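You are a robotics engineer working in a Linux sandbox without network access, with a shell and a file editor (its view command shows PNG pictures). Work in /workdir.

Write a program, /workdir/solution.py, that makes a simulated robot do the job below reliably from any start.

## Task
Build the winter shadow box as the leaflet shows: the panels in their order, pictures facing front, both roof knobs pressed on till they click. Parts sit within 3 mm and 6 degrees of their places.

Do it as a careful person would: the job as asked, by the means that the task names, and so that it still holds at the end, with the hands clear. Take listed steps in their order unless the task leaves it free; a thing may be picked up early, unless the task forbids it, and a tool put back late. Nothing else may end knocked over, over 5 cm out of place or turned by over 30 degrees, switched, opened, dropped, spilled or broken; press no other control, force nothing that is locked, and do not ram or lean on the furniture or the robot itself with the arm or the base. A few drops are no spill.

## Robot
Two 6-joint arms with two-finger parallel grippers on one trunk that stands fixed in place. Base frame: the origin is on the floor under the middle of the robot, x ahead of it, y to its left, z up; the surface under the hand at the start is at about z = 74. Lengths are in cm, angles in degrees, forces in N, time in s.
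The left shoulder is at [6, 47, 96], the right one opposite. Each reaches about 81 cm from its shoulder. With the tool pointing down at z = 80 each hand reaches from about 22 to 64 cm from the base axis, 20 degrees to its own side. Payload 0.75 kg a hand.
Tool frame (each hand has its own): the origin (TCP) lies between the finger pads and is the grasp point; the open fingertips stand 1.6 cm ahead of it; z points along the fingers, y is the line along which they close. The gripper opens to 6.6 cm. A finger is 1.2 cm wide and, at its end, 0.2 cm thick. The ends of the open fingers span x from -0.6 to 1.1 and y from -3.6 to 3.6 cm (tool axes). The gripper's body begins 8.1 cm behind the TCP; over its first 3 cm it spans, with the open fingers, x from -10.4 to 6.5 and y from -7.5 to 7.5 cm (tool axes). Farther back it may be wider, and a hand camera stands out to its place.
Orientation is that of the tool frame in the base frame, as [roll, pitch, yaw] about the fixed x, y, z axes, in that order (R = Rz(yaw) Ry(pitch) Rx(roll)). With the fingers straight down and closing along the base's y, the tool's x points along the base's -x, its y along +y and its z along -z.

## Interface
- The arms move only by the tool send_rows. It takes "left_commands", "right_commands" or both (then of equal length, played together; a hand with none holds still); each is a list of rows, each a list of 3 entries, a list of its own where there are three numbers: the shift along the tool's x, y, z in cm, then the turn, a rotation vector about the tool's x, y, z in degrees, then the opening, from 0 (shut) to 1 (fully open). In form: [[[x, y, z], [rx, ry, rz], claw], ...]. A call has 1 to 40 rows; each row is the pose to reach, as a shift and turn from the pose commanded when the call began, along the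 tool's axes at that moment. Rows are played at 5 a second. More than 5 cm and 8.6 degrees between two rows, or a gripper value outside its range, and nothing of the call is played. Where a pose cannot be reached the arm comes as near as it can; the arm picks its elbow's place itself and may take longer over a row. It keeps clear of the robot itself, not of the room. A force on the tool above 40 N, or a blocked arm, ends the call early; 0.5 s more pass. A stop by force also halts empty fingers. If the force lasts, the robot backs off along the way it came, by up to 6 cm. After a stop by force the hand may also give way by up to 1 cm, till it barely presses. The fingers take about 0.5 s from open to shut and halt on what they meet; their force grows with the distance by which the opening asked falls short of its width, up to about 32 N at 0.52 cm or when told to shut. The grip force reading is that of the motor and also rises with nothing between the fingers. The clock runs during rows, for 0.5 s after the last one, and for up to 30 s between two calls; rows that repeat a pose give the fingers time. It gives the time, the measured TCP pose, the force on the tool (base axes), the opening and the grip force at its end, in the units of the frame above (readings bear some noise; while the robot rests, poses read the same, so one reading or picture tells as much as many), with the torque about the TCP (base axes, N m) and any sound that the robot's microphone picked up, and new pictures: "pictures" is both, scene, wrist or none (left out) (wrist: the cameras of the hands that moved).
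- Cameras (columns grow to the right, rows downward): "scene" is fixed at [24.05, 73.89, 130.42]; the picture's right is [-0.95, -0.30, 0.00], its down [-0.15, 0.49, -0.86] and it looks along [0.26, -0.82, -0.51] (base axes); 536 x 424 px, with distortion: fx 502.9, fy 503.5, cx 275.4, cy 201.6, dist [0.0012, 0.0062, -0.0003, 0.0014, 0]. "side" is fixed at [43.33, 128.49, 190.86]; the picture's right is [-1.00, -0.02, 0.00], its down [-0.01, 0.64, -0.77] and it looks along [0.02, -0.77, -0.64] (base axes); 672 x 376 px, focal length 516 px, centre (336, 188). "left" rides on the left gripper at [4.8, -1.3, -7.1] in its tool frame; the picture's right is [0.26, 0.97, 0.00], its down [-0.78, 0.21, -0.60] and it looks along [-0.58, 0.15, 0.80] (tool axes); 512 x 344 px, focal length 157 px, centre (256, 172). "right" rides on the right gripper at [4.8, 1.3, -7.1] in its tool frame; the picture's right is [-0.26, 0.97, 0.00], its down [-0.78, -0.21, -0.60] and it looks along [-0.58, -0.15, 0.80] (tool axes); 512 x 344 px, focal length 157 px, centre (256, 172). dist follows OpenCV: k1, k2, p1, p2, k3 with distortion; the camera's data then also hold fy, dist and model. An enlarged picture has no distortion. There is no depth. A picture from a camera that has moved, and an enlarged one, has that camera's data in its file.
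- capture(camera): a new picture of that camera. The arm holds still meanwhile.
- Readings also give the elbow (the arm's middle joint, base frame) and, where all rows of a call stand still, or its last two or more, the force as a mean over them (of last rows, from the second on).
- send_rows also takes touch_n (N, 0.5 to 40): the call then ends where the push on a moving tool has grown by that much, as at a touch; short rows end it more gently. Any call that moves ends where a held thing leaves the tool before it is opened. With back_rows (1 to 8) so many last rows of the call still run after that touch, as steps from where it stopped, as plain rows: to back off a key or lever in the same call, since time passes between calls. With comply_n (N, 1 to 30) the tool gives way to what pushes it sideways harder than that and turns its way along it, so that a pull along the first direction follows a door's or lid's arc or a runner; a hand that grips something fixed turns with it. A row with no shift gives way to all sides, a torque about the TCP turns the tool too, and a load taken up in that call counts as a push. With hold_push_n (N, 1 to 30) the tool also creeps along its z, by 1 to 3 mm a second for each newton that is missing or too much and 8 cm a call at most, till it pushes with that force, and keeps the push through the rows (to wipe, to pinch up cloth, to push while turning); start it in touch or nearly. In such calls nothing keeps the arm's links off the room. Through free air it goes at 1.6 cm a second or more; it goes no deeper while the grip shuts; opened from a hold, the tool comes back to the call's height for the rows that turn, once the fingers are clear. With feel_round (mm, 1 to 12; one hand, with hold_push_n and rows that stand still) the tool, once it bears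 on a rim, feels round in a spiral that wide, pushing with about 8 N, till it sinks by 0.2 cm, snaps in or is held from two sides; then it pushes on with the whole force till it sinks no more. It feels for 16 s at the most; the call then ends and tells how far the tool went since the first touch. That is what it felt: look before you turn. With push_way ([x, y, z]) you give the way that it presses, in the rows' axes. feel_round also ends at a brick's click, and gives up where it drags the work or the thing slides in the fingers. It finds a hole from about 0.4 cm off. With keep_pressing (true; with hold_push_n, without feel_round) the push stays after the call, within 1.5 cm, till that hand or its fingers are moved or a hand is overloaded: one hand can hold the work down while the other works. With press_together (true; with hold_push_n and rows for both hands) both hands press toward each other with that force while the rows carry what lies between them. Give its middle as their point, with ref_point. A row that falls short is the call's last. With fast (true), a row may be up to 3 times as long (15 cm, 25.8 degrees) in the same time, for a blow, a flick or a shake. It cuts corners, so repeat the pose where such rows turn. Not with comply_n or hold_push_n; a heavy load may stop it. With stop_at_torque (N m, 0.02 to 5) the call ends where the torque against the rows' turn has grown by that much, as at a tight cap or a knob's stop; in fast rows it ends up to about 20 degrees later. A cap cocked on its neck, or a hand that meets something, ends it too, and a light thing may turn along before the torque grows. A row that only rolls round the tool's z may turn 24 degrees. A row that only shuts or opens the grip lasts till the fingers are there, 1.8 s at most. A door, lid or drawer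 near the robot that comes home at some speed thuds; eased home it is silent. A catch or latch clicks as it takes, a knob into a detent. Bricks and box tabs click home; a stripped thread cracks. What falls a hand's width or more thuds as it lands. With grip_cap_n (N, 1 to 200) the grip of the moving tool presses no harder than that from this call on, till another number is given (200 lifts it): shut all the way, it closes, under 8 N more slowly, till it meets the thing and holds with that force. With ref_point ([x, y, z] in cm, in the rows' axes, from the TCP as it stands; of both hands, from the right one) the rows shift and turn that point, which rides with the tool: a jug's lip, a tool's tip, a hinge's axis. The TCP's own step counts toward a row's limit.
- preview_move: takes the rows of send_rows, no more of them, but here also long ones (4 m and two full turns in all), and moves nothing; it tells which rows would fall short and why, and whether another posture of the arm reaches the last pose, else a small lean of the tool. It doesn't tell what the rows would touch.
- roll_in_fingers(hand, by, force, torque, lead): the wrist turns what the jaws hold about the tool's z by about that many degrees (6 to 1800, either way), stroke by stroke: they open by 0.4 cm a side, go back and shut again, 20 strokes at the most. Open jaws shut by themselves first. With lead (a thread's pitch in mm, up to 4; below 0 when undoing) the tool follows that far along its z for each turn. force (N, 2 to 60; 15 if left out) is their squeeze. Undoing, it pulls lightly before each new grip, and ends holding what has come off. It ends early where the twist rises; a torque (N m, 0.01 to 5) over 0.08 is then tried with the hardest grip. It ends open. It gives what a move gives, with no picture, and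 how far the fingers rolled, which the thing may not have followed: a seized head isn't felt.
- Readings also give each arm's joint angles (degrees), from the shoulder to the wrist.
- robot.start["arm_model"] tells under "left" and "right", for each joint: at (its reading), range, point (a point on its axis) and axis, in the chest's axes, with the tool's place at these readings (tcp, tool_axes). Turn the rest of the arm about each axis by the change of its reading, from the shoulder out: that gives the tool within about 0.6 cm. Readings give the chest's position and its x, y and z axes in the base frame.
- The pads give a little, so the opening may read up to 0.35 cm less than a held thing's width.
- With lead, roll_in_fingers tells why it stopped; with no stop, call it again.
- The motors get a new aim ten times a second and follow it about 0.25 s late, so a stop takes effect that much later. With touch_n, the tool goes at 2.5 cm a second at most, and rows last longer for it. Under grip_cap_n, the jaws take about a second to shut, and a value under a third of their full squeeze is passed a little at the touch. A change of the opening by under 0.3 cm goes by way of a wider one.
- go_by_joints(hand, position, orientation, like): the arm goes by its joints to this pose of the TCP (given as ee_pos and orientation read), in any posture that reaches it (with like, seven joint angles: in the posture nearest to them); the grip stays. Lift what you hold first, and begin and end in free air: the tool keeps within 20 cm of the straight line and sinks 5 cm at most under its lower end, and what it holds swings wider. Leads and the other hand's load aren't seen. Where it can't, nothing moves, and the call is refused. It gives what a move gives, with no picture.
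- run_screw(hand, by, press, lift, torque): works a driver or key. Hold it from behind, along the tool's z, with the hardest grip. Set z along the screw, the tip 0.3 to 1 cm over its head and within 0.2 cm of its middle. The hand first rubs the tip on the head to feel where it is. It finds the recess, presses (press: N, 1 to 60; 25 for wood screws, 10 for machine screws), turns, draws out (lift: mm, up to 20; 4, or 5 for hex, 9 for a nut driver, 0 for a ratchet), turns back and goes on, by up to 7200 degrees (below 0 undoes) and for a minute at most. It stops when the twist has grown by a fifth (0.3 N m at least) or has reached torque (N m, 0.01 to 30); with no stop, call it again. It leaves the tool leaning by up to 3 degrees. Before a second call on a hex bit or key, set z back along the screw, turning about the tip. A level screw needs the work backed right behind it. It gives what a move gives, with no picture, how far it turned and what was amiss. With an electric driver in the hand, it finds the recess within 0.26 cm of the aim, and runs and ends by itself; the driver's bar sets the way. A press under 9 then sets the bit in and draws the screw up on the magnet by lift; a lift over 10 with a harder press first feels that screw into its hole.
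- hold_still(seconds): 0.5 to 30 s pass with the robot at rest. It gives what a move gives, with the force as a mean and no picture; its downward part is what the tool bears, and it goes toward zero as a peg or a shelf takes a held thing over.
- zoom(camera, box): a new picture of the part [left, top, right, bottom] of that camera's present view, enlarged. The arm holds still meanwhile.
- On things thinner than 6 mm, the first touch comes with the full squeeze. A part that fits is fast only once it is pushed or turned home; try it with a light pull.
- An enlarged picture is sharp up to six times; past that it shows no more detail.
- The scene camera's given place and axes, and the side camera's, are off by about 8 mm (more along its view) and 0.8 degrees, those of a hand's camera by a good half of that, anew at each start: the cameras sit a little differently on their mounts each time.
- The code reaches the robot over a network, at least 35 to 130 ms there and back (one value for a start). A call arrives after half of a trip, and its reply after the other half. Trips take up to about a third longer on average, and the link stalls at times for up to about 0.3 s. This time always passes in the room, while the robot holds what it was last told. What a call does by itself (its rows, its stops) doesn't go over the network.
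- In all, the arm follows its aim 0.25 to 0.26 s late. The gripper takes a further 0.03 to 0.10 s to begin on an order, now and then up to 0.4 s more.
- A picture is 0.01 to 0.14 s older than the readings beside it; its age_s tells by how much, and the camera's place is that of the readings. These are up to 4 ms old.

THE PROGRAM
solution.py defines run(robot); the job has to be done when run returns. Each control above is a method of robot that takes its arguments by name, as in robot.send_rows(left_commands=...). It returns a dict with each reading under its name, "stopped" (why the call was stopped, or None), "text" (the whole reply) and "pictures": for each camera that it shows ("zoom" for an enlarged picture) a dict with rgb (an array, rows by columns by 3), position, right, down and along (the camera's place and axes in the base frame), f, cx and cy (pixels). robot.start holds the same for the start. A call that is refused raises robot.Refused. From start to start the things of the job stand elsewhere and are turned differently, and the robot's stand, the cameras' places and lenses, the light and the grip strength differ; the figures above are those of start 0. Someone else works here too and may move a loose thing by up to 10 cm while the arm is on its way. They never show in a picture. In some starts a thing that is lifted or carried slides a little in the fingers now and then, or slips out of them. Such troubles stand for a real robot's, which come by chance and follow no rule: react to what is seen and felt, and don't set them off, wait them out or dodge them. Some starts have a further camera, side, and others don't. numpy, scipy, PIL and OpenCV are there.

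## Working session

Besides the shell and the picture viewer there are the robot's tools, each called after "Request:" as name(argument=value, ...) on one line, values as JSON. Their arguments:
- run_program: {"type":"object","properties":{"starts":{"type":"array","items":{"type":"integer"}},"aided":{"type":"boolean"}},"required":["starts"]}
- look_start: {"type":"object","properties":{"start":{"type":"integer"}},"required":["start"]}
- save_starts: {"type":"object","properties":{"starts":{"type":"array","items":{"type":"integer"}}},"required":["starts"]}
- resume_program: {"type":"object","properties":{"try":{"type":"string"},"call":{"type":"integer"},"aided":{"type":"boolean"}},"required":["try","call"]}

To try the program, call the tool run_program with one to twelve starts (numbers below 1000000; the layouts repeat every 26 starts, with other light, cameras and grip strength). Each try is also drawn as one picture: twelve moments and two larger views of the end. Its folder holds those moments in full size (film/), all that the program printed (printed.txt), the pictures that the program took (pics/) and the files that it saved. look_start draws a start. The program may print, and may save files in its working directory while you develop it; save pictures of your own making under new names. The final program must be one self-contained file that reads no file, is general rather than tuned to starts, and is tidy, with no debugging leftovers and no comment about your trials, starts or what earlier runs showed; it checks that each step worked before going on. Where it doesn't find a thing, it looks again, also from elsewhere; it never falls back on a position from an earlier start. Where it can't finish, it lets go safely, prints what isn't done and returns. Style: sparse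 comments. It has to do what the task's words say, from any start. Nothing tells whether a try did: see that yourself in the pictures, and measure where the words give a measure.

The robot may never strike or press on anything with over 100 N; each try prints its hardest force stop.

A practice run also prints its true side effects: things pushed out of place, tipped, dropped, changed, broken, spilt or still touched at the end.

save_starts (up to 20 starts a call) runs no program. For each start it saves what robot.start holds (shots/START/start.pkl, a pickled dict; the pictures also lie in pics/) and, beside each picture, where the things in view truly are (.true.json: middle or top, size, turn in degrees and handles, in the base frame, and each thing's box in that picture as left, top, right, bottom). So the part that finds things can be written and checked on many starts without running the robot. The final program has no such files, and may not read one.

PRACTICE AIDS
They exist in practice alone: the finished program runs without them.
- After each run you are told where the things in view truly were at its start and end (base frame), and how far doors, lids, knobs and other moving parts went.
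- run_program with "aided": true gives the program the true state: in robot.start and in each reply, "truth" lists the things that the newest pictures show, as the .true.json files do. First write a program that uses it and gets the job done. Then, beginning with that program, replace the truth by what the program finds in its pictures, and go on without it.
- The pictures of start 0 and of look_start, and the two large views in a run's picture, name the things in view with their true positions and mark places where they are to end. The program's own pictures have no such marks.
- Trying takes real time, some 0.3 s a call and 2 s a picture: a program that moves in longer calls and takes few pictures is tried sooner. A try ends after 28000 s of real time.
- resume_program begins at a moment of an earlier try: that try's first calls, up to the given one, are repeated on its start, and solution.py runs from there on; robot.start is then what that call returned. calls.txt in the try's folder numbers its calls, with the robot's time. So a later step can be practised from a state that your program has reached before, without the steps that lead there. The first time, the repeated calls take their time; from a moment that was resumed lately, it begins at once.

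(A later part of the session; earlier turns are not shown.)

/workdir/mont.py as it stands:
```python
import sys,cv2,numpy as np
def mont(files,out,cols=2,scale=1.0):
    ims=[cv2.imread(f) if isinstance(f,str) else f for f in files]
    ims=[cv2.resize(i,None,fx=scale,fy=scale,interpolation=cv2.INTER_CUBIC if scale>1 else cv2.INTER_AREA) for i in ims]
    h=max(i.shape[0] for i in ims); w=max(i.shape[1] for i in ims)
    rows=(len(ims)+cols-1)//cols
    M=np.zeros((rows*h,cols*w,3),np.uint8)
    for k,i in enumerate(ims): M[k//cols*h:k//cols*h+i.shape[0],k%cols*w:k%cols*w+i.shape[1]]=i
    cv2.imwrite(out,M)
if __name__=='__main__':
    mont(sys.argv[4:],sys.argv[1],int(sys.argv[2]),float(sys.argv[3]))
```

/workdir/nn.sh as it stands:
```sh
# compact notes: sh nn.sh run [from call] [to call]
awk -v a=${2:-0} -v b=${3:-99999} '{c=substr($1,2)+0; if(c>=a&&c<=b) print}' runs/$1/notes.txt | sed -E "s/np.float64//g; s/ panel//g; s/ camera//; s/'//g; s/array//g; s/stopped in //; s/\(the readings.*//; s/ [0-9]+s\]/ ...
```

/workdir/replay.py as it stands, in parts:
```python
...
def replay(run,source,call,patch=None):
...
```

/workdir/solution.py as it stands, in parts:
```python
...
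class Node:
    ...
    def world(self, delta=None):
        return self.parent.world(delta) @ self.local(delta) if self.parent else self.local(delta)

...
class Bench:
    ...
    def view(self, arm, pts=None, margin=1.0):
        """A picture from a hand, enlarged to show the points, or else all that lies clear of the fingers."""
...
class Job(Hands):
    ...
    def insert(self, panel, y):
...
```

```bash
cd /workdir && ls runs | tail -12 && W=230 sh nn.sh 014_start3 | grep -v "cand\|^[0-9 ]* fit" | tail -70
```

```text
013_start24
013_start42
013_start5
013_start8
014_start11
014_start15
014_start16
014_start21
014_start3
014_start5
014_start52
014_start8
 99 align 1 .09 .15 -.35 -> -.04 -.05 -.12 
 100 sunk .01 -.03 .4 -7. 10.3 11.4 
 101 look right {board .79 frame .86 fir .68 tea light .84} 
 102 look left {board .75 frame .74 tea light .45} 
 102 sink .1 .18 .44 | 36. 4.1 78. -14 T 35.9 4.1 77.7 175.0 1 | 29.6 0. 80.8 -88 T 29.5 .1 80.7 -88.0 0 
 109 align 2 .1 .18 -.36 -> .09 .02 -.03 
 110 sunk .03 .03 .38 -5.9 8.8 10.3 
 111 look right {board .79 frame .85 fir .69 tea light .75} 
 112 look left {board .76 frame .74 tea light .41} 
 112 sink .09 .27 .58 | 35.9 4.3 78.1 -14 T 35.8 4.2 77.7 175.0 2 | 29.5 .1 80.8 -88 T 29.5 .1 80.7 -88.0 0 
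 123 align 4 .09 .27 -.22 -> -.11 .09 .11 
 124 sunk -.06 .16 .77 -2.4 10.5 21.5 
 125 look right {board .79 frame .86 fir .72 tea light .91} 
 126 look left {board .81 frame .72 tea light .44} 
 126 sink .09 .27 .41 | 35.7 4.5 77.9 -13 T 35.6 4.5 77.6 176.0 0 | 29.4 .2 80.8 -87 T 29.4 .2 80.7 -87.0 0 
 127 TROUBLE the left arm cannot reach
 128 rise 1.6 -.48 -.15 .63 -6.8 8.4 -4.7 3.53
 129 rise 1.6 -.58 .16 .8 8.2 -9.7 -5.1 3.53
 130 rise 1.6 -.59 .07 1.54 13.9 -17.2 -5.3 3.53
 132 look left {frame .87 tea light .47} MISSED board 
 138 look left {tea light .79} MISSED board 
 138 choose tea light left 2.0 .17 -.1 2.46 .12 -.07 -.99 0 -47. -55. 110. 13. 37. -105. 
 141 look left {tea light .74} 
 143 look left {tea light .71} MISSED board 
 145 reach tea light -.09 .07 .05 
 146 gap 3.53 1.15 -1.75 5.05 20.3
 147 rise 2.6 -.23 .05 2.27 -1.9 1.3 -9.2 3.53
 149 watch 25 35 34
 151 look right {board .86 frame .86 fir .68 tea light .74} 
 152 look left {board .88 frame .7 tea light .82} 
 152 sink -.09 -.04 3.21 | 35.7 4.6 80.8 -162 T 35.5 4.7 80.6 27.0 1 | 29.4 .1 80.8 -87 T 29.3 .3 80.7 -87.0 0 
 154 align 0 -.09 -.04 2.41 -> -.08 -.02 -.08 
 155 look right {board .85 frame .83 fir .73 tea light .87} 
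 156 look left {board .94 frame .71 tea light .74} 
 156 sink -.13 .07 .72 | 35.7 4.6 78.3 -162 T 35.5 4.8 78.1 27.0 2 | 29.4 .2 80.8 -87 T 29.3 .3 80.7 -87.0 0 
 160 align 1 -.13 .07 -.08 -> -.01 -.03 -.13 
 161 sunk .1 .04 .2 -3.9 7.4 8.8 
 162 look right {board .85 frame .83 fir .68 tea light .71} 
 163 look left {board .92 frame .72} MISSED tea light 
 163 sink .08 .21 .79 | 35.8 4.4 78.4 -162 T 35.6 4.6 77.6 27.0 1 | 29.4 .1 80.8 -87 T 29.3 .3 80.7 -87.0 0 
 167 align 1 .08 .21 -.01 -> .05 0. -.03 
 168 sunk .15 .09 .72 -1.4 5.5 16.3 
 169 look right {board .83 frame .83 fir .71 tea light .81} 
 170 look left {board .91 frame .74 tea light .42} 
 170 sink .11 .2 .44 | 35.8 4.5 78. -162 T 35.6 4.5 77.6 28.0 0 | 29.4 .2 80.8 -87 T 29.3 .3 80.7 -87.0 0 
 175 align 1 .11 .2 -.36 -> .05 .05 -.12 
 176 sunk .15 .08 .36 5.9 -5.1 13.6 
 177 look right {board .84 frame .86 fir .72 tea light .8} 
 178 look left {board .74 frame .73} MISSED tea light 
 178 sink .1 .18 .56 | 35.8 4.5 78.2 -162 T 35.5 4.6 77.6 28.0 0 | 29.4 .2 80.8 -87 T 29.3 .3 80.7 -87.0 0 
 183 align 1 .1 .18 -.24 -> -.05 .02 -.07 
 184 sunk .13 .1 .52 3.3 -2.2 13.7 
 185 look right {board .85 frame .87 fir .68 tea light .82} 
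 186 look left {board .79 frame .73 tea light .44} 
 186 sink .08 .23 .39 | 35.6 4.6 78. -162 T 35.5 4.6 77.6 28.0 0 | 29.4 .2 80.8 -87 T 29.3 .3 80.7 -86.0 0 
 195 align 3 .08 .23 -.41 -> -.04 -0. -.16 
 196 sunk 0. .07 .51 -7.2 10.2 10.5 
 197 look right {board .8 frame .87 fir .73 tea light .83} 
 198 look left {board .78 frame .72 tea light .41} 
 198 sink .09 .19 .44 | 35.6 4.6 78. -162 T 35.5 4.6 77.7 29.0 2 | 29.3 .2 80.8 -86 T 29.3 .3 80.7 -86.0 0 
 205 align 2 .09 .19 -.36 -> .06 -.06 .2 
 206 sunk .05 .08 .47 -6.7 9.7 8.7 
 207 look right {board .8 frame .87 fir .63 tea light .68} 
 208 look left {board .85 frame .7 tea light .47} 
 208 sink .05 .18 .58 | 35.5 4.6 78.2 -162 T 35.5 4.7 77.8 30.0 4 | 29.3 .2 80.8 -86 T 29.3 .3 80.7 -86.0 0 
 209 TROUBLE the left arm cannot reach
 210 rise .8 -.07 .06 .55 -4.9 5.6 -4.5 3.56
 210 TROUBLE the tea light cannot be reached
 210 TROUBLE the tea light cannot be reached
 210 TROUBLE the tea light cannot be reached
```

```bash
cd /workdir && W=230 sh nn.sh 014_start3 0 100 | grep -v "cand\|^[0-9 ]* fit" | tail -42; python3 mont.py v/m.png 3 1.2 runs/014_start3/o0151.jpg runs/014_start3/o0152.jpg runs/014_start3/o0155.jpg runs/014_start3/o0156.jpg runs/014_start3/o0169.jpg runs/014_start3/o0170.jpg
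```

```text
 41 carried .06 .37 .46 .35 .41 -.34 12.1 17. -9.5 1.82
 42 carried -.12 .21 .34 .36 .41 -.22 8.5 14.3 -10.8 1.85
 43 carried -.05 .19 .34 .31 .13 -.32 6.6 14.5 -11. 1.85
 44 carried .09 .13 .11 .12 .16 -.31 2.6 16.3 -9.3 1.82
 50 look right {board .62 frame .89 fir .69} 
 50 frame | 32. -0. 80.7 -90 T 31.8 -.1 80.9 -90.0 1 
 50 frame way 3.98 3.97 3.97 3.96 
 50 choose frame left .0 -6.8 -3.42 9.44 0. .26 -.97 0 -66. -51. 86. 17. 51. 102. 
 50 carry 2 30. -0. -90
 53 look left {board .41 frame .76 knob .91} 
 55 look left {frame .87} MISSED board 
 57 reach frame -.1 .11 -.08 
 58 gap 1.79 .17 -3.5 6.75 20.1
 59 carried -.77 -.28 -1.66 -.43 2.03 -.49 .7 -1.3 -14.1 1.79
 60 carried -.24 -.09 -.4 0. .49 .09 -.2 -1.7 -12.7 1.9
 61 carried -.06 -0. -.06 .13 .11 -.11 -1. -1.3 -13.3 1.93
 62 carried .01 -.13 0. -.14 -.09 -.1 6.7 -15.5 -10.7 1.93
 68 look left {frame .87 knob .95} MISSED board 
 68 frame | 29.8 -.1 80.7 -90 T 29.6 .0 80.7 -89.0 0 
 68 CHECKPOINT
 68 choose tea light left 2.1 -.19 0. 2.46 -.14 0. -.99 0 -14. -32. 64. -2. 68. 165. 
 70 look left {board .9 tea light .72} 
 72 look left {board .9 tea light .74} 
 74 reach tea light -.07 .04 -.11 
 75 gap 3.56 -9.3 1.93 3.15 19.4
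 76 rise 2.6 -.3 .11 1.64 .7 -1.3 -8.2 3.56
 77 rise 2.6 -.59 .24 2.28 6.1 -2.2 -6.2 3.56
 78 watch 25 35 34
 80 look right {board .79 frame .86 fir .69 tea light .77} 
 81 look left {board .7 frame .74 tea light .79} 
 81 sink .16 .74 4.16 | 36.9 3.8 81.7 -14 T 36.6 3.9 81.5 174.0 1 | 29.7 -.1 80.8 -89 T 29.6 .0 80.7 -89.0 0 
 83 align 0 .16 .74 3.36 -> -.16 .19 -0. 
 84 look right {board .8 frame .84 fir .69 tea light .89} 
 85 look left {board .88 frame .71 tea light .76} 
 85 sink -.22 .2 .76 | 36.3 4.2 78.3 -15 T 36.0 4.3 78.2 173.0 3 | 29.7 -.1 80.8 -89 T 29.6 .0 80.7 -89.0 0 
 91 align 2 -.22 .2 -.04 -> .01 -0. -.16 
 92 sunk .13 .06 .25 -2.5 4.8 10. 
 93 look right {board .81 frame .85 fir .66 tea light .78} 
 94 look left {board .89 frame .75 tea light .49} 
 94 sink .09 .15 .45 | 36.1 4. 78. -14 T 36.0 4.0 77.7 174.0 1 | 29.7 -.1 80.8 -89 T 29.6 .0 80.7 -89.0 0 
 99 align 1 .09 .15 -.35 -> -.04 -.05 -.12 
 100 sunk .01 -.03 .4 -7. 10.3 11.4 
```

View /workdir/v/m.png

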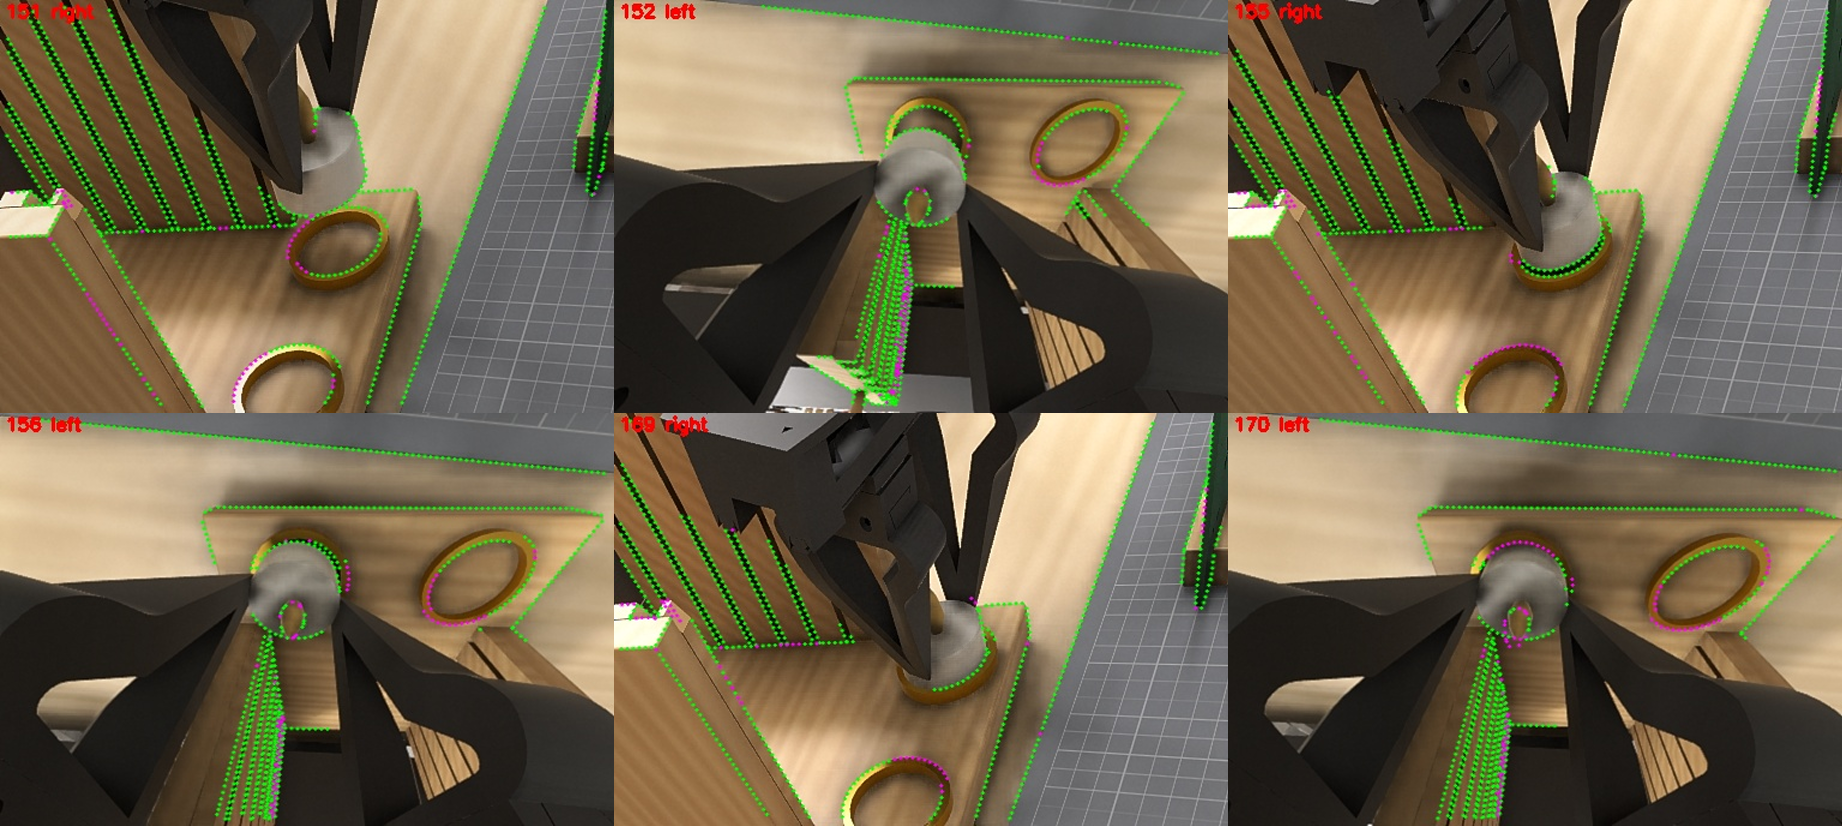

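```bash
cd /workdir && for s in 15 16; do echo == $s; W=230 sh nn.sh 014_start$s | grep "placed\|TROUBLE\|STOP\|SOUND\|choose"; done | cut -c1-190; ls runs/014_start15 | grep -v "^o0\|^o1\|^ck" 
```

```text
== 15
 28 choose frame right .0 6.8 -3.42 9.44 0. .26 -.97 0 43. -57. 96. -14. 36. -133. 
 47 choose tea light left 2.7 -.12 -.15 2.46 -.09 -.11 -.99 0 -27. -28. 55. -10. 66. 106. 
 132 TROUBLE the tea light does not go down into its place
 209 TROUBLE the tea light does not go down into its place
 278 TROUBLE the tea light does not go down into its place
 353 placed tea light .06 -.09 .13 -.39 -4.28 -.01 | 37.7 3.8 77.7 136 T 37.9 4.2 77.6 157.0 0 | 31.1 -.3 80.8 -89 T 31.4 .0 80.7 -89.0 0 
 353 choose tea light left 2.8 -.02 .03 2.54 .18 -.21 -.96 0 -5. -26. 53. -15. 53. 50. 
 447 TROUBLE the tea light does not go down into its place
 485 placed tea light .09 -0. .12 -.71 1.31 .01 | 37.7 -4.3 77.8 -59 T 38.0 -3.9 77.6 -136.0 0 | 31.1 -.3 80.9 -89 T 31.4 .0 80.7 -89.0 0 
 485 choose sky left .3 -2.76 0. 10.12 .57 -0. -.82 0 -24. -28. 46. -37. 61. -98. 
 517 placed sky .01 .02 0. -.11 .02 -.01 | 34. -.3 80.8 -89 T 34.3 -.1 80.8 -89.0 0 | 31.2 -.3 80.9 -89 T 31.4 .0 80.7 -89.0 0 
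 517 choose mountain right 3.8 2.93 -0. 9.88 -.71 0. -.71 0 5. -19. 33. 48. 74. 86. 
 550 placed mountain 0. .01 .02 -.08 .02 -0. | 32.2 -.3 80.8 -89 T 32.5 .0 80.8 -89.0 0 | 31.2 -.3 80.9 -89 T 31.4 .0 80.7 -89.0 0 
 550 choose tower left 14.4 -6.67 -.56 8.67 .66 .48 -.57 36 -16. -15. 32. -56. 38. -109. 
 585 placed tower .01 .01 .02 -.05 -.13 -.04 | 30.6 -.3 80.8 -90 T 30.7 -.1 80.8 -89.0 0 | 31.3 -.3 80.8 -90 T 31.5 .0 80.7 -89.0 0 
 585 choose cottage right .6 2.76 -0. 10.12 -.57 0. -.82 0 9. -37. 63. 41. 62. 83. 
 615 placed cottage -.03 .02 .01 -.1 .1 .02 | 28.8 -.4 80.8 -90 T 28.9 .0 80.8 -89.0 0 | 31.4 -.4 80.9 -90 T 31.5 .0 80.7 -89.0 0 
 615 choose fir left .5 -2.76 0. 10.12 .57 -0. -.82 0 -26. -39. 67. -41. 53. -95. 
 645 placed fir 0. .03 .03 -.08 .03 .02 | 27. -.4 80.8 -90 T 27.1 -.2 80.8 -89.0 0 | 31.3 -.4 80.8 -90 T 31.5 -.1 80.7 -89.0 0 
 645 choose snowman right 9.8 6.72 -.36 8.81 -.7 .31 -.64 -24 1. -19. 37. 57. 55. 91. 
 681 placed snowman 0. -0. .03 -.15 .01 .04 | 25.3 -.5 80.8 -89 T 25.3 -.2 80.8 -89.0 0 | 31.5 -.5 80.8 -90 T 31.5 -.1 80.7 -89.0 0 
 681 choose arch left 8.8 -6.74 -.31 8.81 .72 .26 -.64 20 -16. -21. 41. -54. 53. -101. 
 726 placed arch -.03 -.02 .02 -.04 .02 0. | 23.6 -.7 80.8 -89 T 23.5 -.4 80.8 -89.0 0 | 31.6 -.6 80.8 -89 T 31.5 -.2 80.7 -89.0 0 
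 726 choose roof right .8 -.69 0. 2.51 .17 -0. -.98 0 1. -39. 76. 6. 41. 165. 
 758 placed roof -.06 -.07 .05 -.06 .26 -.12 | 29.1 -.7 87.1 91 T 29.0 -.3 87.0 91.0 0 | 31.6 -.6 80.8 -89 T 31.5 -.2 80.7 -89.0 0 
 758 choose knob right 2.2 .04 -0. 2.39 -.28 0. -.96 0 16. -33. 65. 6. 71. -164. 
 811 SOUND heard snap
 816 placed knob -.03 .02 .05 .19 .16 -0. | 28.9 6.6 87.3 -120 T 28.8 7.1 87.4 17.0 0 | 31.5 -.5 80.8 -90 T 31.4 .0 80.7 -90.0 0 
 816 choose knob right .0 -.42 0. 2.2 0. 0. -1. 0 23. -39. 77. 2. 50. -155. 
 854 placed knob -.28 -.68 -.71 1.22 -.48 .04 | 28.3 -7. 86.6 -120 T 29.5 -4.9 87.3 156.0 90 | 31.4 -.5 80.8 -90 T 31.4 .0 80.7 -90.0 0 
 854 choose knob right .0 -.42 0. 4.2 0. 0. -1. 0 62. -54. 75. -1. 67. 5. 
 858 TROUBLE the knob is not where it was
 909 TROUBLE the knob is not to be found
 960 TROUBLE the knob is not to be found
 1011 TROUBLE the knob is not to be found
 1062 TROUBLE the knob is not to be found
== 16
 28 choose frame right 1.3 6.8 -2.59 9.65 -0. -.26 -.97 0 51. -31. 47. -15. 62. 47. 
 51 choose tea light left 2.4 -.18 -.07 2.46 -.13 -.05 -.99 0 -12. -42. 85. -19. 52. 160. 
 109 placed tea light -.01 -0. .13 .34 3.36 .01 | 37.1 4.9 77.6 -41 T 36.8 4.8 77.6 -160.0 0 | 30.8 .6 80.8 -86 T 30.5 .4 80.7 -86.0 0 
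 109 choose tea light left 2.4 -.42 -.73 2.31 .14 .24 -.96 0 -20. -34. 68. 16. 56. 90. 
 200 TROUBLE the tea light does not go down into its place
 263 TROUBLE the tea light does not go down into its place
 337 TROUBLE the tea light does not go down into its place
 404 TROUBLE the tea light does not go down into its place
 428 placed tea light -.01 -.13 .09 -2.43 -.14 -0. | 37.2 -.7 77.5 -155 T 36.9 -.9 77.6 -35.0 0 | 30.1 2. 80.7 -80 T 29.8 1.8 80.7 -79.0 0 
 428 choose sky left .7 -2.76 0. 10.12 .57 -0. -.82 0 -23. -28. 46. -40. 61. -96. 
 458 placed sky 0. .02 -0. -.09 .05 -.01 | 33. 2.5 80.6 -80 T 32.6 2.3 80.8 -79.0 0 | 30.2 2. 80.7 -80 T 29.8 1.8 80.7 -79.0 0 
 458 choose mountain right 4.4 6.78 -.19 8.81 -.75 .16 -.64 -12 2. -25. 49. 53. 64. 79. 
 494 placed mountain -.01 .01 .03 -.06 .05 -0. | 31.2 2.1 80.6 -79 T 30.8 2.1 80.8 -79.0 0 | 30.2 1.9 80.7 -79 T 29.8 1.8 80.7 -79.0 0 
 494 choose tower left 23.2 -6.53 -.53 8.93 .54 .45 -.71 40 -18. -13. 22. -36. 45. -130. 
 562 TROUBLE the tower does not enter its groove
 582 placed tower -.01 .01 .03 -.14 .07 -.02 | 29.7 1.6 80.7 -80 T 29.2 1.5 80.8 -79.0 0 | 30.5 1.7 80.7 -80 T 30.0 1.6 80.7 -79.0 0 
 582 choose cottage right .4 2.76 -0. 10.12 -.57 0. -.82 0 11. -36. 61. 37. 63. 83. 
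 613 placed cottage -.02 .01 .01 -.06 .06 -.01 | 27.9 1.3 80.6 -80 T 27.4 1.2 80.8 -79.0 0 | 30.4 1.8 80.7 -80 T 30.0 1.6 80.7 -79.0 0 
 613 choose fir left .8 -2.56 0. 10.32 .42 -0. -.91 0 -28. -39. 62. -30. 58. -104. 
 646 placed fir .03 .03 .02 -.09 .07 -.01 | 26.2 .9 80.7 -80 T 25.8 .7 80.8 -79.0 0 | 30.4 1.8 80.7 -80 T 30.0 1.6 80.7 -79.0 0 
 646 choose snowman right 8.4 6.69 -.42 8.81 -.68 .36 -.64 -28 4. -20. 41. 54. 51. 90. 
 680 placed snowman -.02 -.04 .04 -.03 -.13 0. | 24.6 .4 80.7 -79 T 23.9 .4 80.8 -79.0 0 | 30.7 1.5 80.7 -79 T 30.0 1.6 80.7 -79.0 0 
 680 choose arch None
 680 TROUBLE the arch cannot be reached
 680 choose arch None
 680 TROUBLE the arch cannot be reached
 680 choose arch None
 680 TROUBLE the arch cannot be reached
 680 choose arch None
 680 TROUBLE the arch cannot be reached
 680 choose arch None
 680 TROUBLE the arch cannot be reached
calls.txt
film
film.png
log.pkl
notes.txt
pics
printed.txt
solution.py
```

```bash
cd /workdir && python3 -c "
import json
t=json.load(open('shots/0/pics/000_scene.true.json')) if __import__('os').path.exists('shots/0/pics/000_scene.true.json') else None
import glob
print(glob.glob('shots/0/*'), glob.glob('shots/0/pics/*'))
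for x in t: print(x)
" | cut -c1-260
```

```text
['shots/0/start.pkl', 'shots/0/pics'] ['shots/0/pics/000_scene.png', 'shots/0/pics/000_left.json', 'shots/0/pics/000_left.png', 'shots/0/pics/000_side.true.json', 'shots/0/pics/000_scene.json', 'shots/0/pics/000_scene.true.json', 'shots/0/pics/000_right.true.j
time_s
things
```

```bash
cd /workdir && python3 -c "
import json
t=json.load(open('shots/0/pics/000_side.true.json'))
for x in t['things']: print({k:v for k,v in x.items() if k!='box'})
" | cut -c1-260; ls runs/014_start15/film
```

```text
{'name': 'grooved frame', 'centre': [57.1, -2.0, 81.3], 'size': [16.0, 18.4, 13.5], 'yaw': -90.0, 'tilt': 0, 'foot_top_z': [74.6, 88.1]}
{'name': 'arch panel', 'centre': [59.7, 15.2, 79.6], 'size': [12.8, 0.3, 10.0], 'yaw': -90.0, 'tilt': 3, 'foot_top_z': [74.6, 84.6]}
{'name': 'snowman panel', 'centre': [66.3, -19.2, 79.6], 'size': [12.8, 0.3, 10.0], 'yaw': -90.0, 'tilt': 2, 'foot_top_z': [74.6, 84.6]}
{'name': 'fir panel', 'centre': [45.5, 15.2, 79.6], 'size': [12.8, 0.3, 10.0], 'yaw': -90.0, 'tilt': 0, 'foot_top_z': [74.6, 84.6]}
{'name': 'cottage panel', 'centre': [52.5, -19.2, 79.6], 'size': [12.8, 0.3, 10.0], 'yaw': -90.0, 'tilt': 0, 'foot_top_z': [74.6, 84.6]}
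{'name': 'tower panel', 'centre': [66.5, 15.2, 79.6], 'size': [12.8, 0.3, 10.0], 'yaw': -90.0, 'tilt': 0, 'foot_top_z': [74.6, 84.6]}
{'name': 'mountain panel', 'centre': [59.5, -19.2, 79.6], 'size': [12.8, 0.3, 10.0], 'yaw': -90.0, 'tilt': 0, 'foot_top_z': [74.6, 84.6]}
{'name': 'sky panel', 'centre': [52.3, 15.2, 79.6], 'size': [12.8, 0.3, 10.0], 'yaw': -90.0, 'tilt': 2, 'foot_top_z': [74.6, 84.6]}
{'name': 'roof board', 'centre': [51.7, -40.0, 75.7], 'size': [16.0, 13.2, 2.3], 'yaw': 83.0, 'tilt': 0, 'foot_top_z': [74.6, 76.9]}
{'name': 'battery tea light', 'centre': [53.2, 33.1, 76.4], 'size': [3.7, 3.7, 3.7], 'yaw': -91.0, 'tilt': 0, 'foot_top_z': [74.6, 78.3]}
{'name': 'battery tea light', 'centre': [29.7, 26.4, 75.8], 'size': [3.7, 3.7, 3.7], 'yaw': -100.0, 'tilt': 0, 'foot_top_z': [74.0, 77.7]}
{'name': 'roof knob', 'centre': [45.0, -21.0, 75.6], 'size': [1.8, 1.8, 2.0], 'yaw': 90.0, 'tilt': 0, 'foot_top_z': [74.6, 76.6]}
{'name': 'roof knob', 'centre': [45.0, -29.0, 75.6], 'size': [1.8, 1.8, 2.0], 'yaw': 90.0, 'tilt': 0, 'foot_top_z': [74.6, 76.6]}
{'name': 'slotted kit board', 'centre': [55.5, -2.0, 75.1], 'size': [77.0, 30.0, 2.2], 'yaw': -90.0, 'tilt': 0, 'foot_top_z': [74.0, 76.2]}
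00_0s.png
01_67s.png
02_128s.png
03_205s.png
04_322s.png
05_501s.png
06_690s.png
07_901s.png
08_1113s.png
09_1372s.png
10_1691s.png
11_2020s.png
```

```bash
cd /workdir && cat > v/pic.py <<'E'
# python3 v/pic.py RUN out scale call...   raw pictures of calls
import pickle,sys,cv2,numpy as np
L=pickle.load(open(f'/workdir/runs/{sys.argv[1]}/log.pkl','rb')); s=float(sys.argv[3]); ims=[]
for c in sys.argv[4:]:
    d=L[int(c)][2]; p=list(d['pictures'].values())[0]; im=cv2.imdecode(p['rgb'],1)[...,::-1]
    im=cv2.resize(np.ascontiguousarray(im),None,fx=s,fy=s,interpolation=cv2.INTER_CUBIC); cv2.putText(im,c,(4,14),0,.5,(0,0,255),2); ims.append(im)
n=max(1,int(1900//ims[0].shape[1])); ims+=[ims[0]*0]*(-len(ims)%min(n,len(ims)))
cv2.imwrite(sys.argv[2],np.vstack([np.hstack(ims[i:i+n]) for i in range(0,len(ims),n)]))
E
W=150 sh nn.sh 014_start15 340 520 | grep "look" | tail -22; python3 v/pic.py 014_start15 v/m.png 1.8 352 353 516 517
```

```text
 452 look left {board .68 frame .81 tea light .71} 
 455 look right {board .87 frame .9 tea light .75} MISSED tea light 
 456 look left {board .58 frame .8 tea light .7} 
 462 look right {board .87 frame .9 tea light .41} MISSED tea light 
 463 look left {board .48 frame .82 tea light .69} 
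 472 look right {board .87 frame .9 tea light .7} MISSED tea light 
 473 look left {board .55 frame .83 tea light .72} 
 479 look right {board .88 frame .9 tea light .7} MISSED tea light 
 480 look left {board .5 frame .8 tea light .7} 
 484 look right {board .87 frame .85 tea light .54} 
 485 look left {board .79 frame .81 tea light .75} 
 488 look left {board .9 frame .61 sky .9 tower .8 arch .96 tea light .54} MISSED fir 
 490 look left {board .88 frame .66 sky .91 tower .86 arch .91 tea light .66} MISSED fir 
 498 look right {frame .91 sky .92 tea light .8} 
 499 look left {board .92 frame .83 sky .96 mountain .4 cottage .87 arch .85 tea light .73} MISSED fir 
 502 look right {frame .9 sky .91 tea light .83} 
 503 look left {board .93 frame .82 sky .93 cottage .76 tea light .67} MISSED fir 
 510 look right {frame .88 sky .9 tea light .89} 
 511 look left {board .95 frame .85 sky .89 tea light .8} MISSED fir 
 516 look right {board .95 frame .9 sky .7 tea light .73} 
 517 look left {board .95 frame .88 sky .92 fir .58 tea light .77} 
 520 look right {board .83 frame .57 mountain .84 cottage .96 snowman .99} 
```

View /workdir/v/m.png

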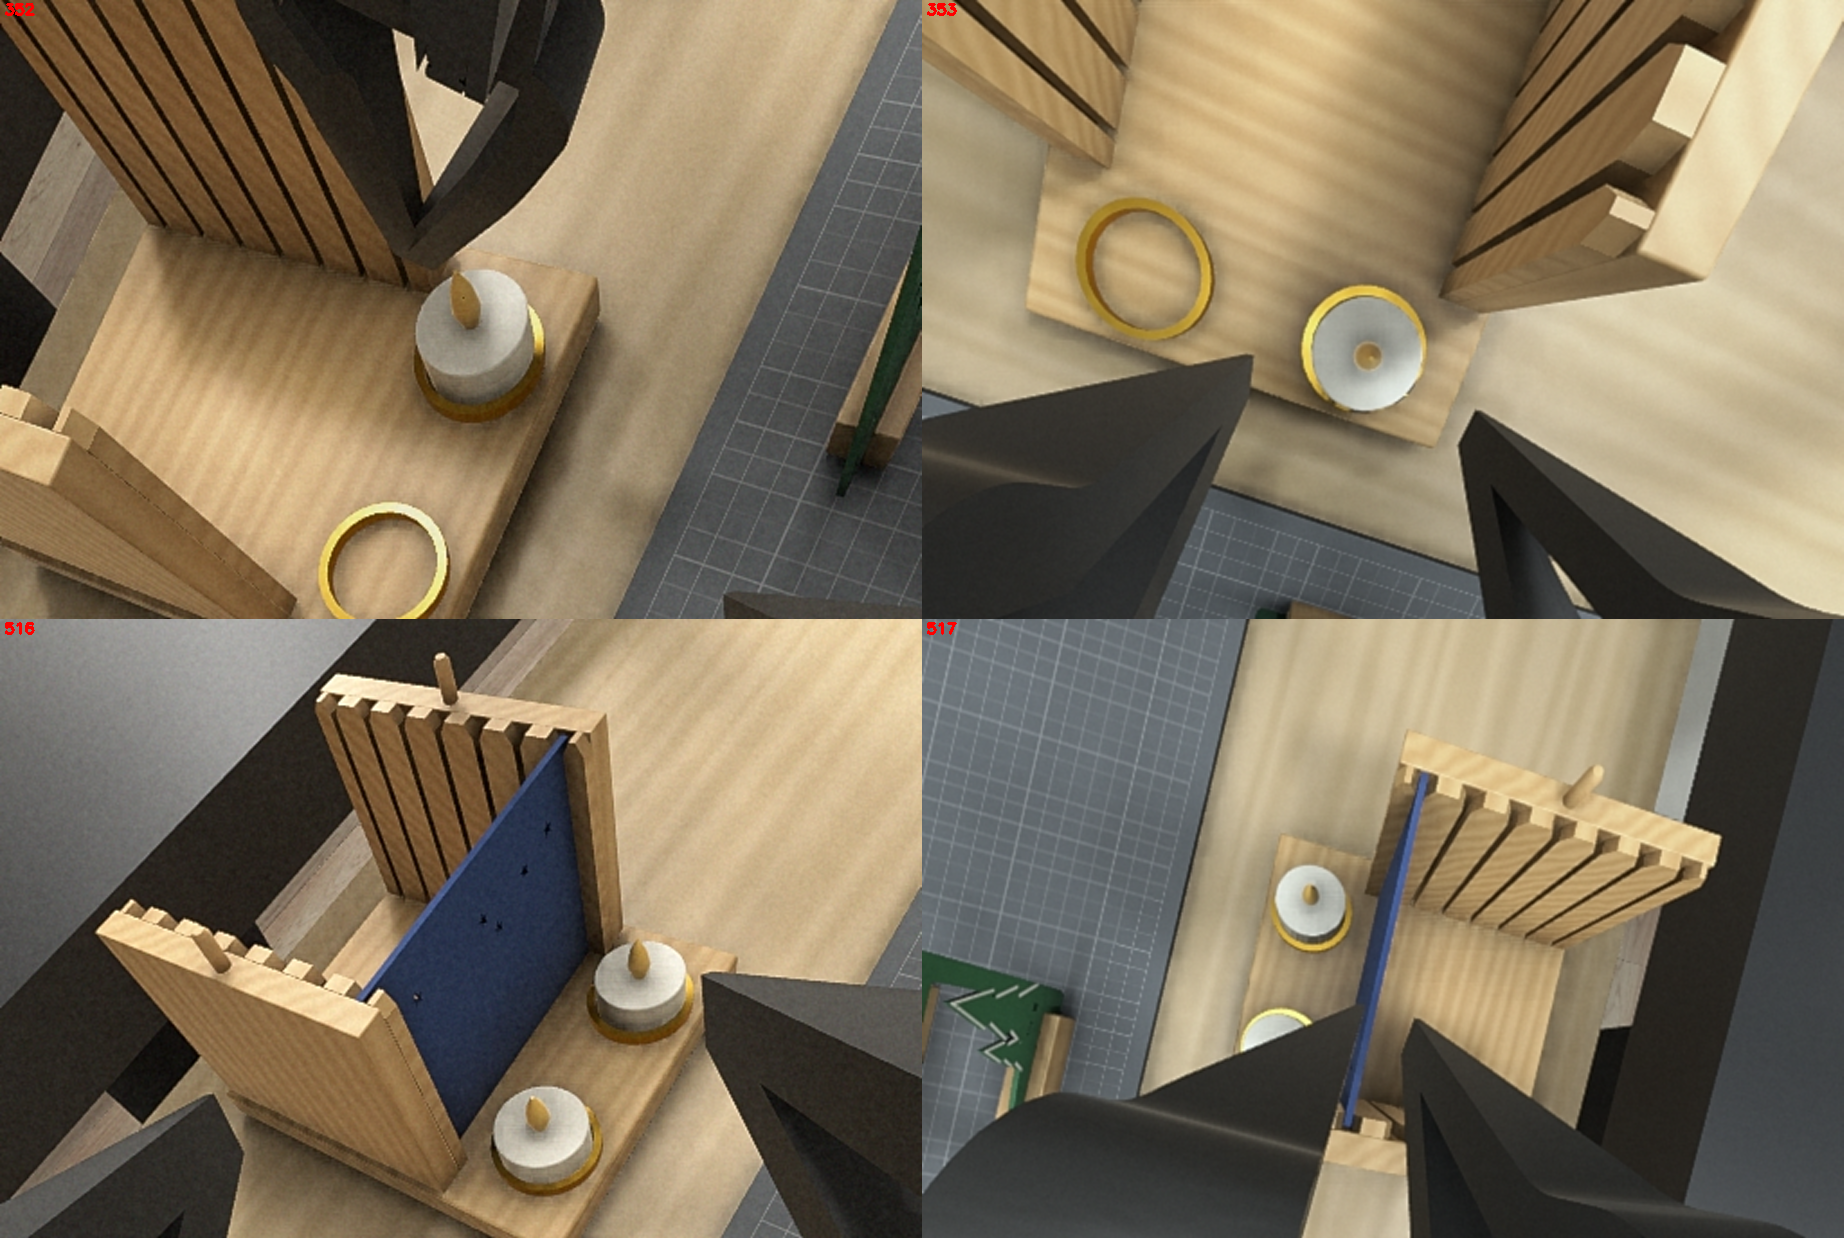

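```bash
cd /workdir && cat > v/dump.py <<'E'
# dump (call, {name: pose in camera}, arms) for every study of a run
import sys,pickle,numpy as np
sys.path.insert(0,'/workdir')
from replay import *
run=sys.argv[1]; out=[]
def patch(G):
    B=G['Bench']; st=B.study
    def s2(self,view):
        seen=st(self,view); back=G['inv'](view.camera.world())
        out.append(dict(call=G['_st']['call'],cam=view.camera.name,world=view.camera.world(),
          nodes=[(n.name,back@n.world(),seen.get(n),n.parent.name if n.parent else None) for n in self.things if n.known],
          arms=[(a.side,a.gap,back@a.T) for a in self.arms]))
        return seen
    B.study=s2
    G['Belief'].quiet=1
replay(run,f'/workdir/runs/{run}/solution.py',99999,patch)
pickle.dump(out,open(f'/workdir/v/dump_{run}.pkl','wb')); print(run,len(out))
E
(time OMP_NUM_THREADS=1 python3 v/dump.py 014_start15) 2>&1 | tail -5 & (time OMP_NUM_THREADS=1 python3 v/dump.py 014_start16) 2>&1 | tail -5; wait
```

```text
014_start16 186

real	2m52.781s
user	2m46.124s
sys	0m1.252s
014_start15 320

real	4m46.657s
user	4m35.524s
sys	0m4.351s
```

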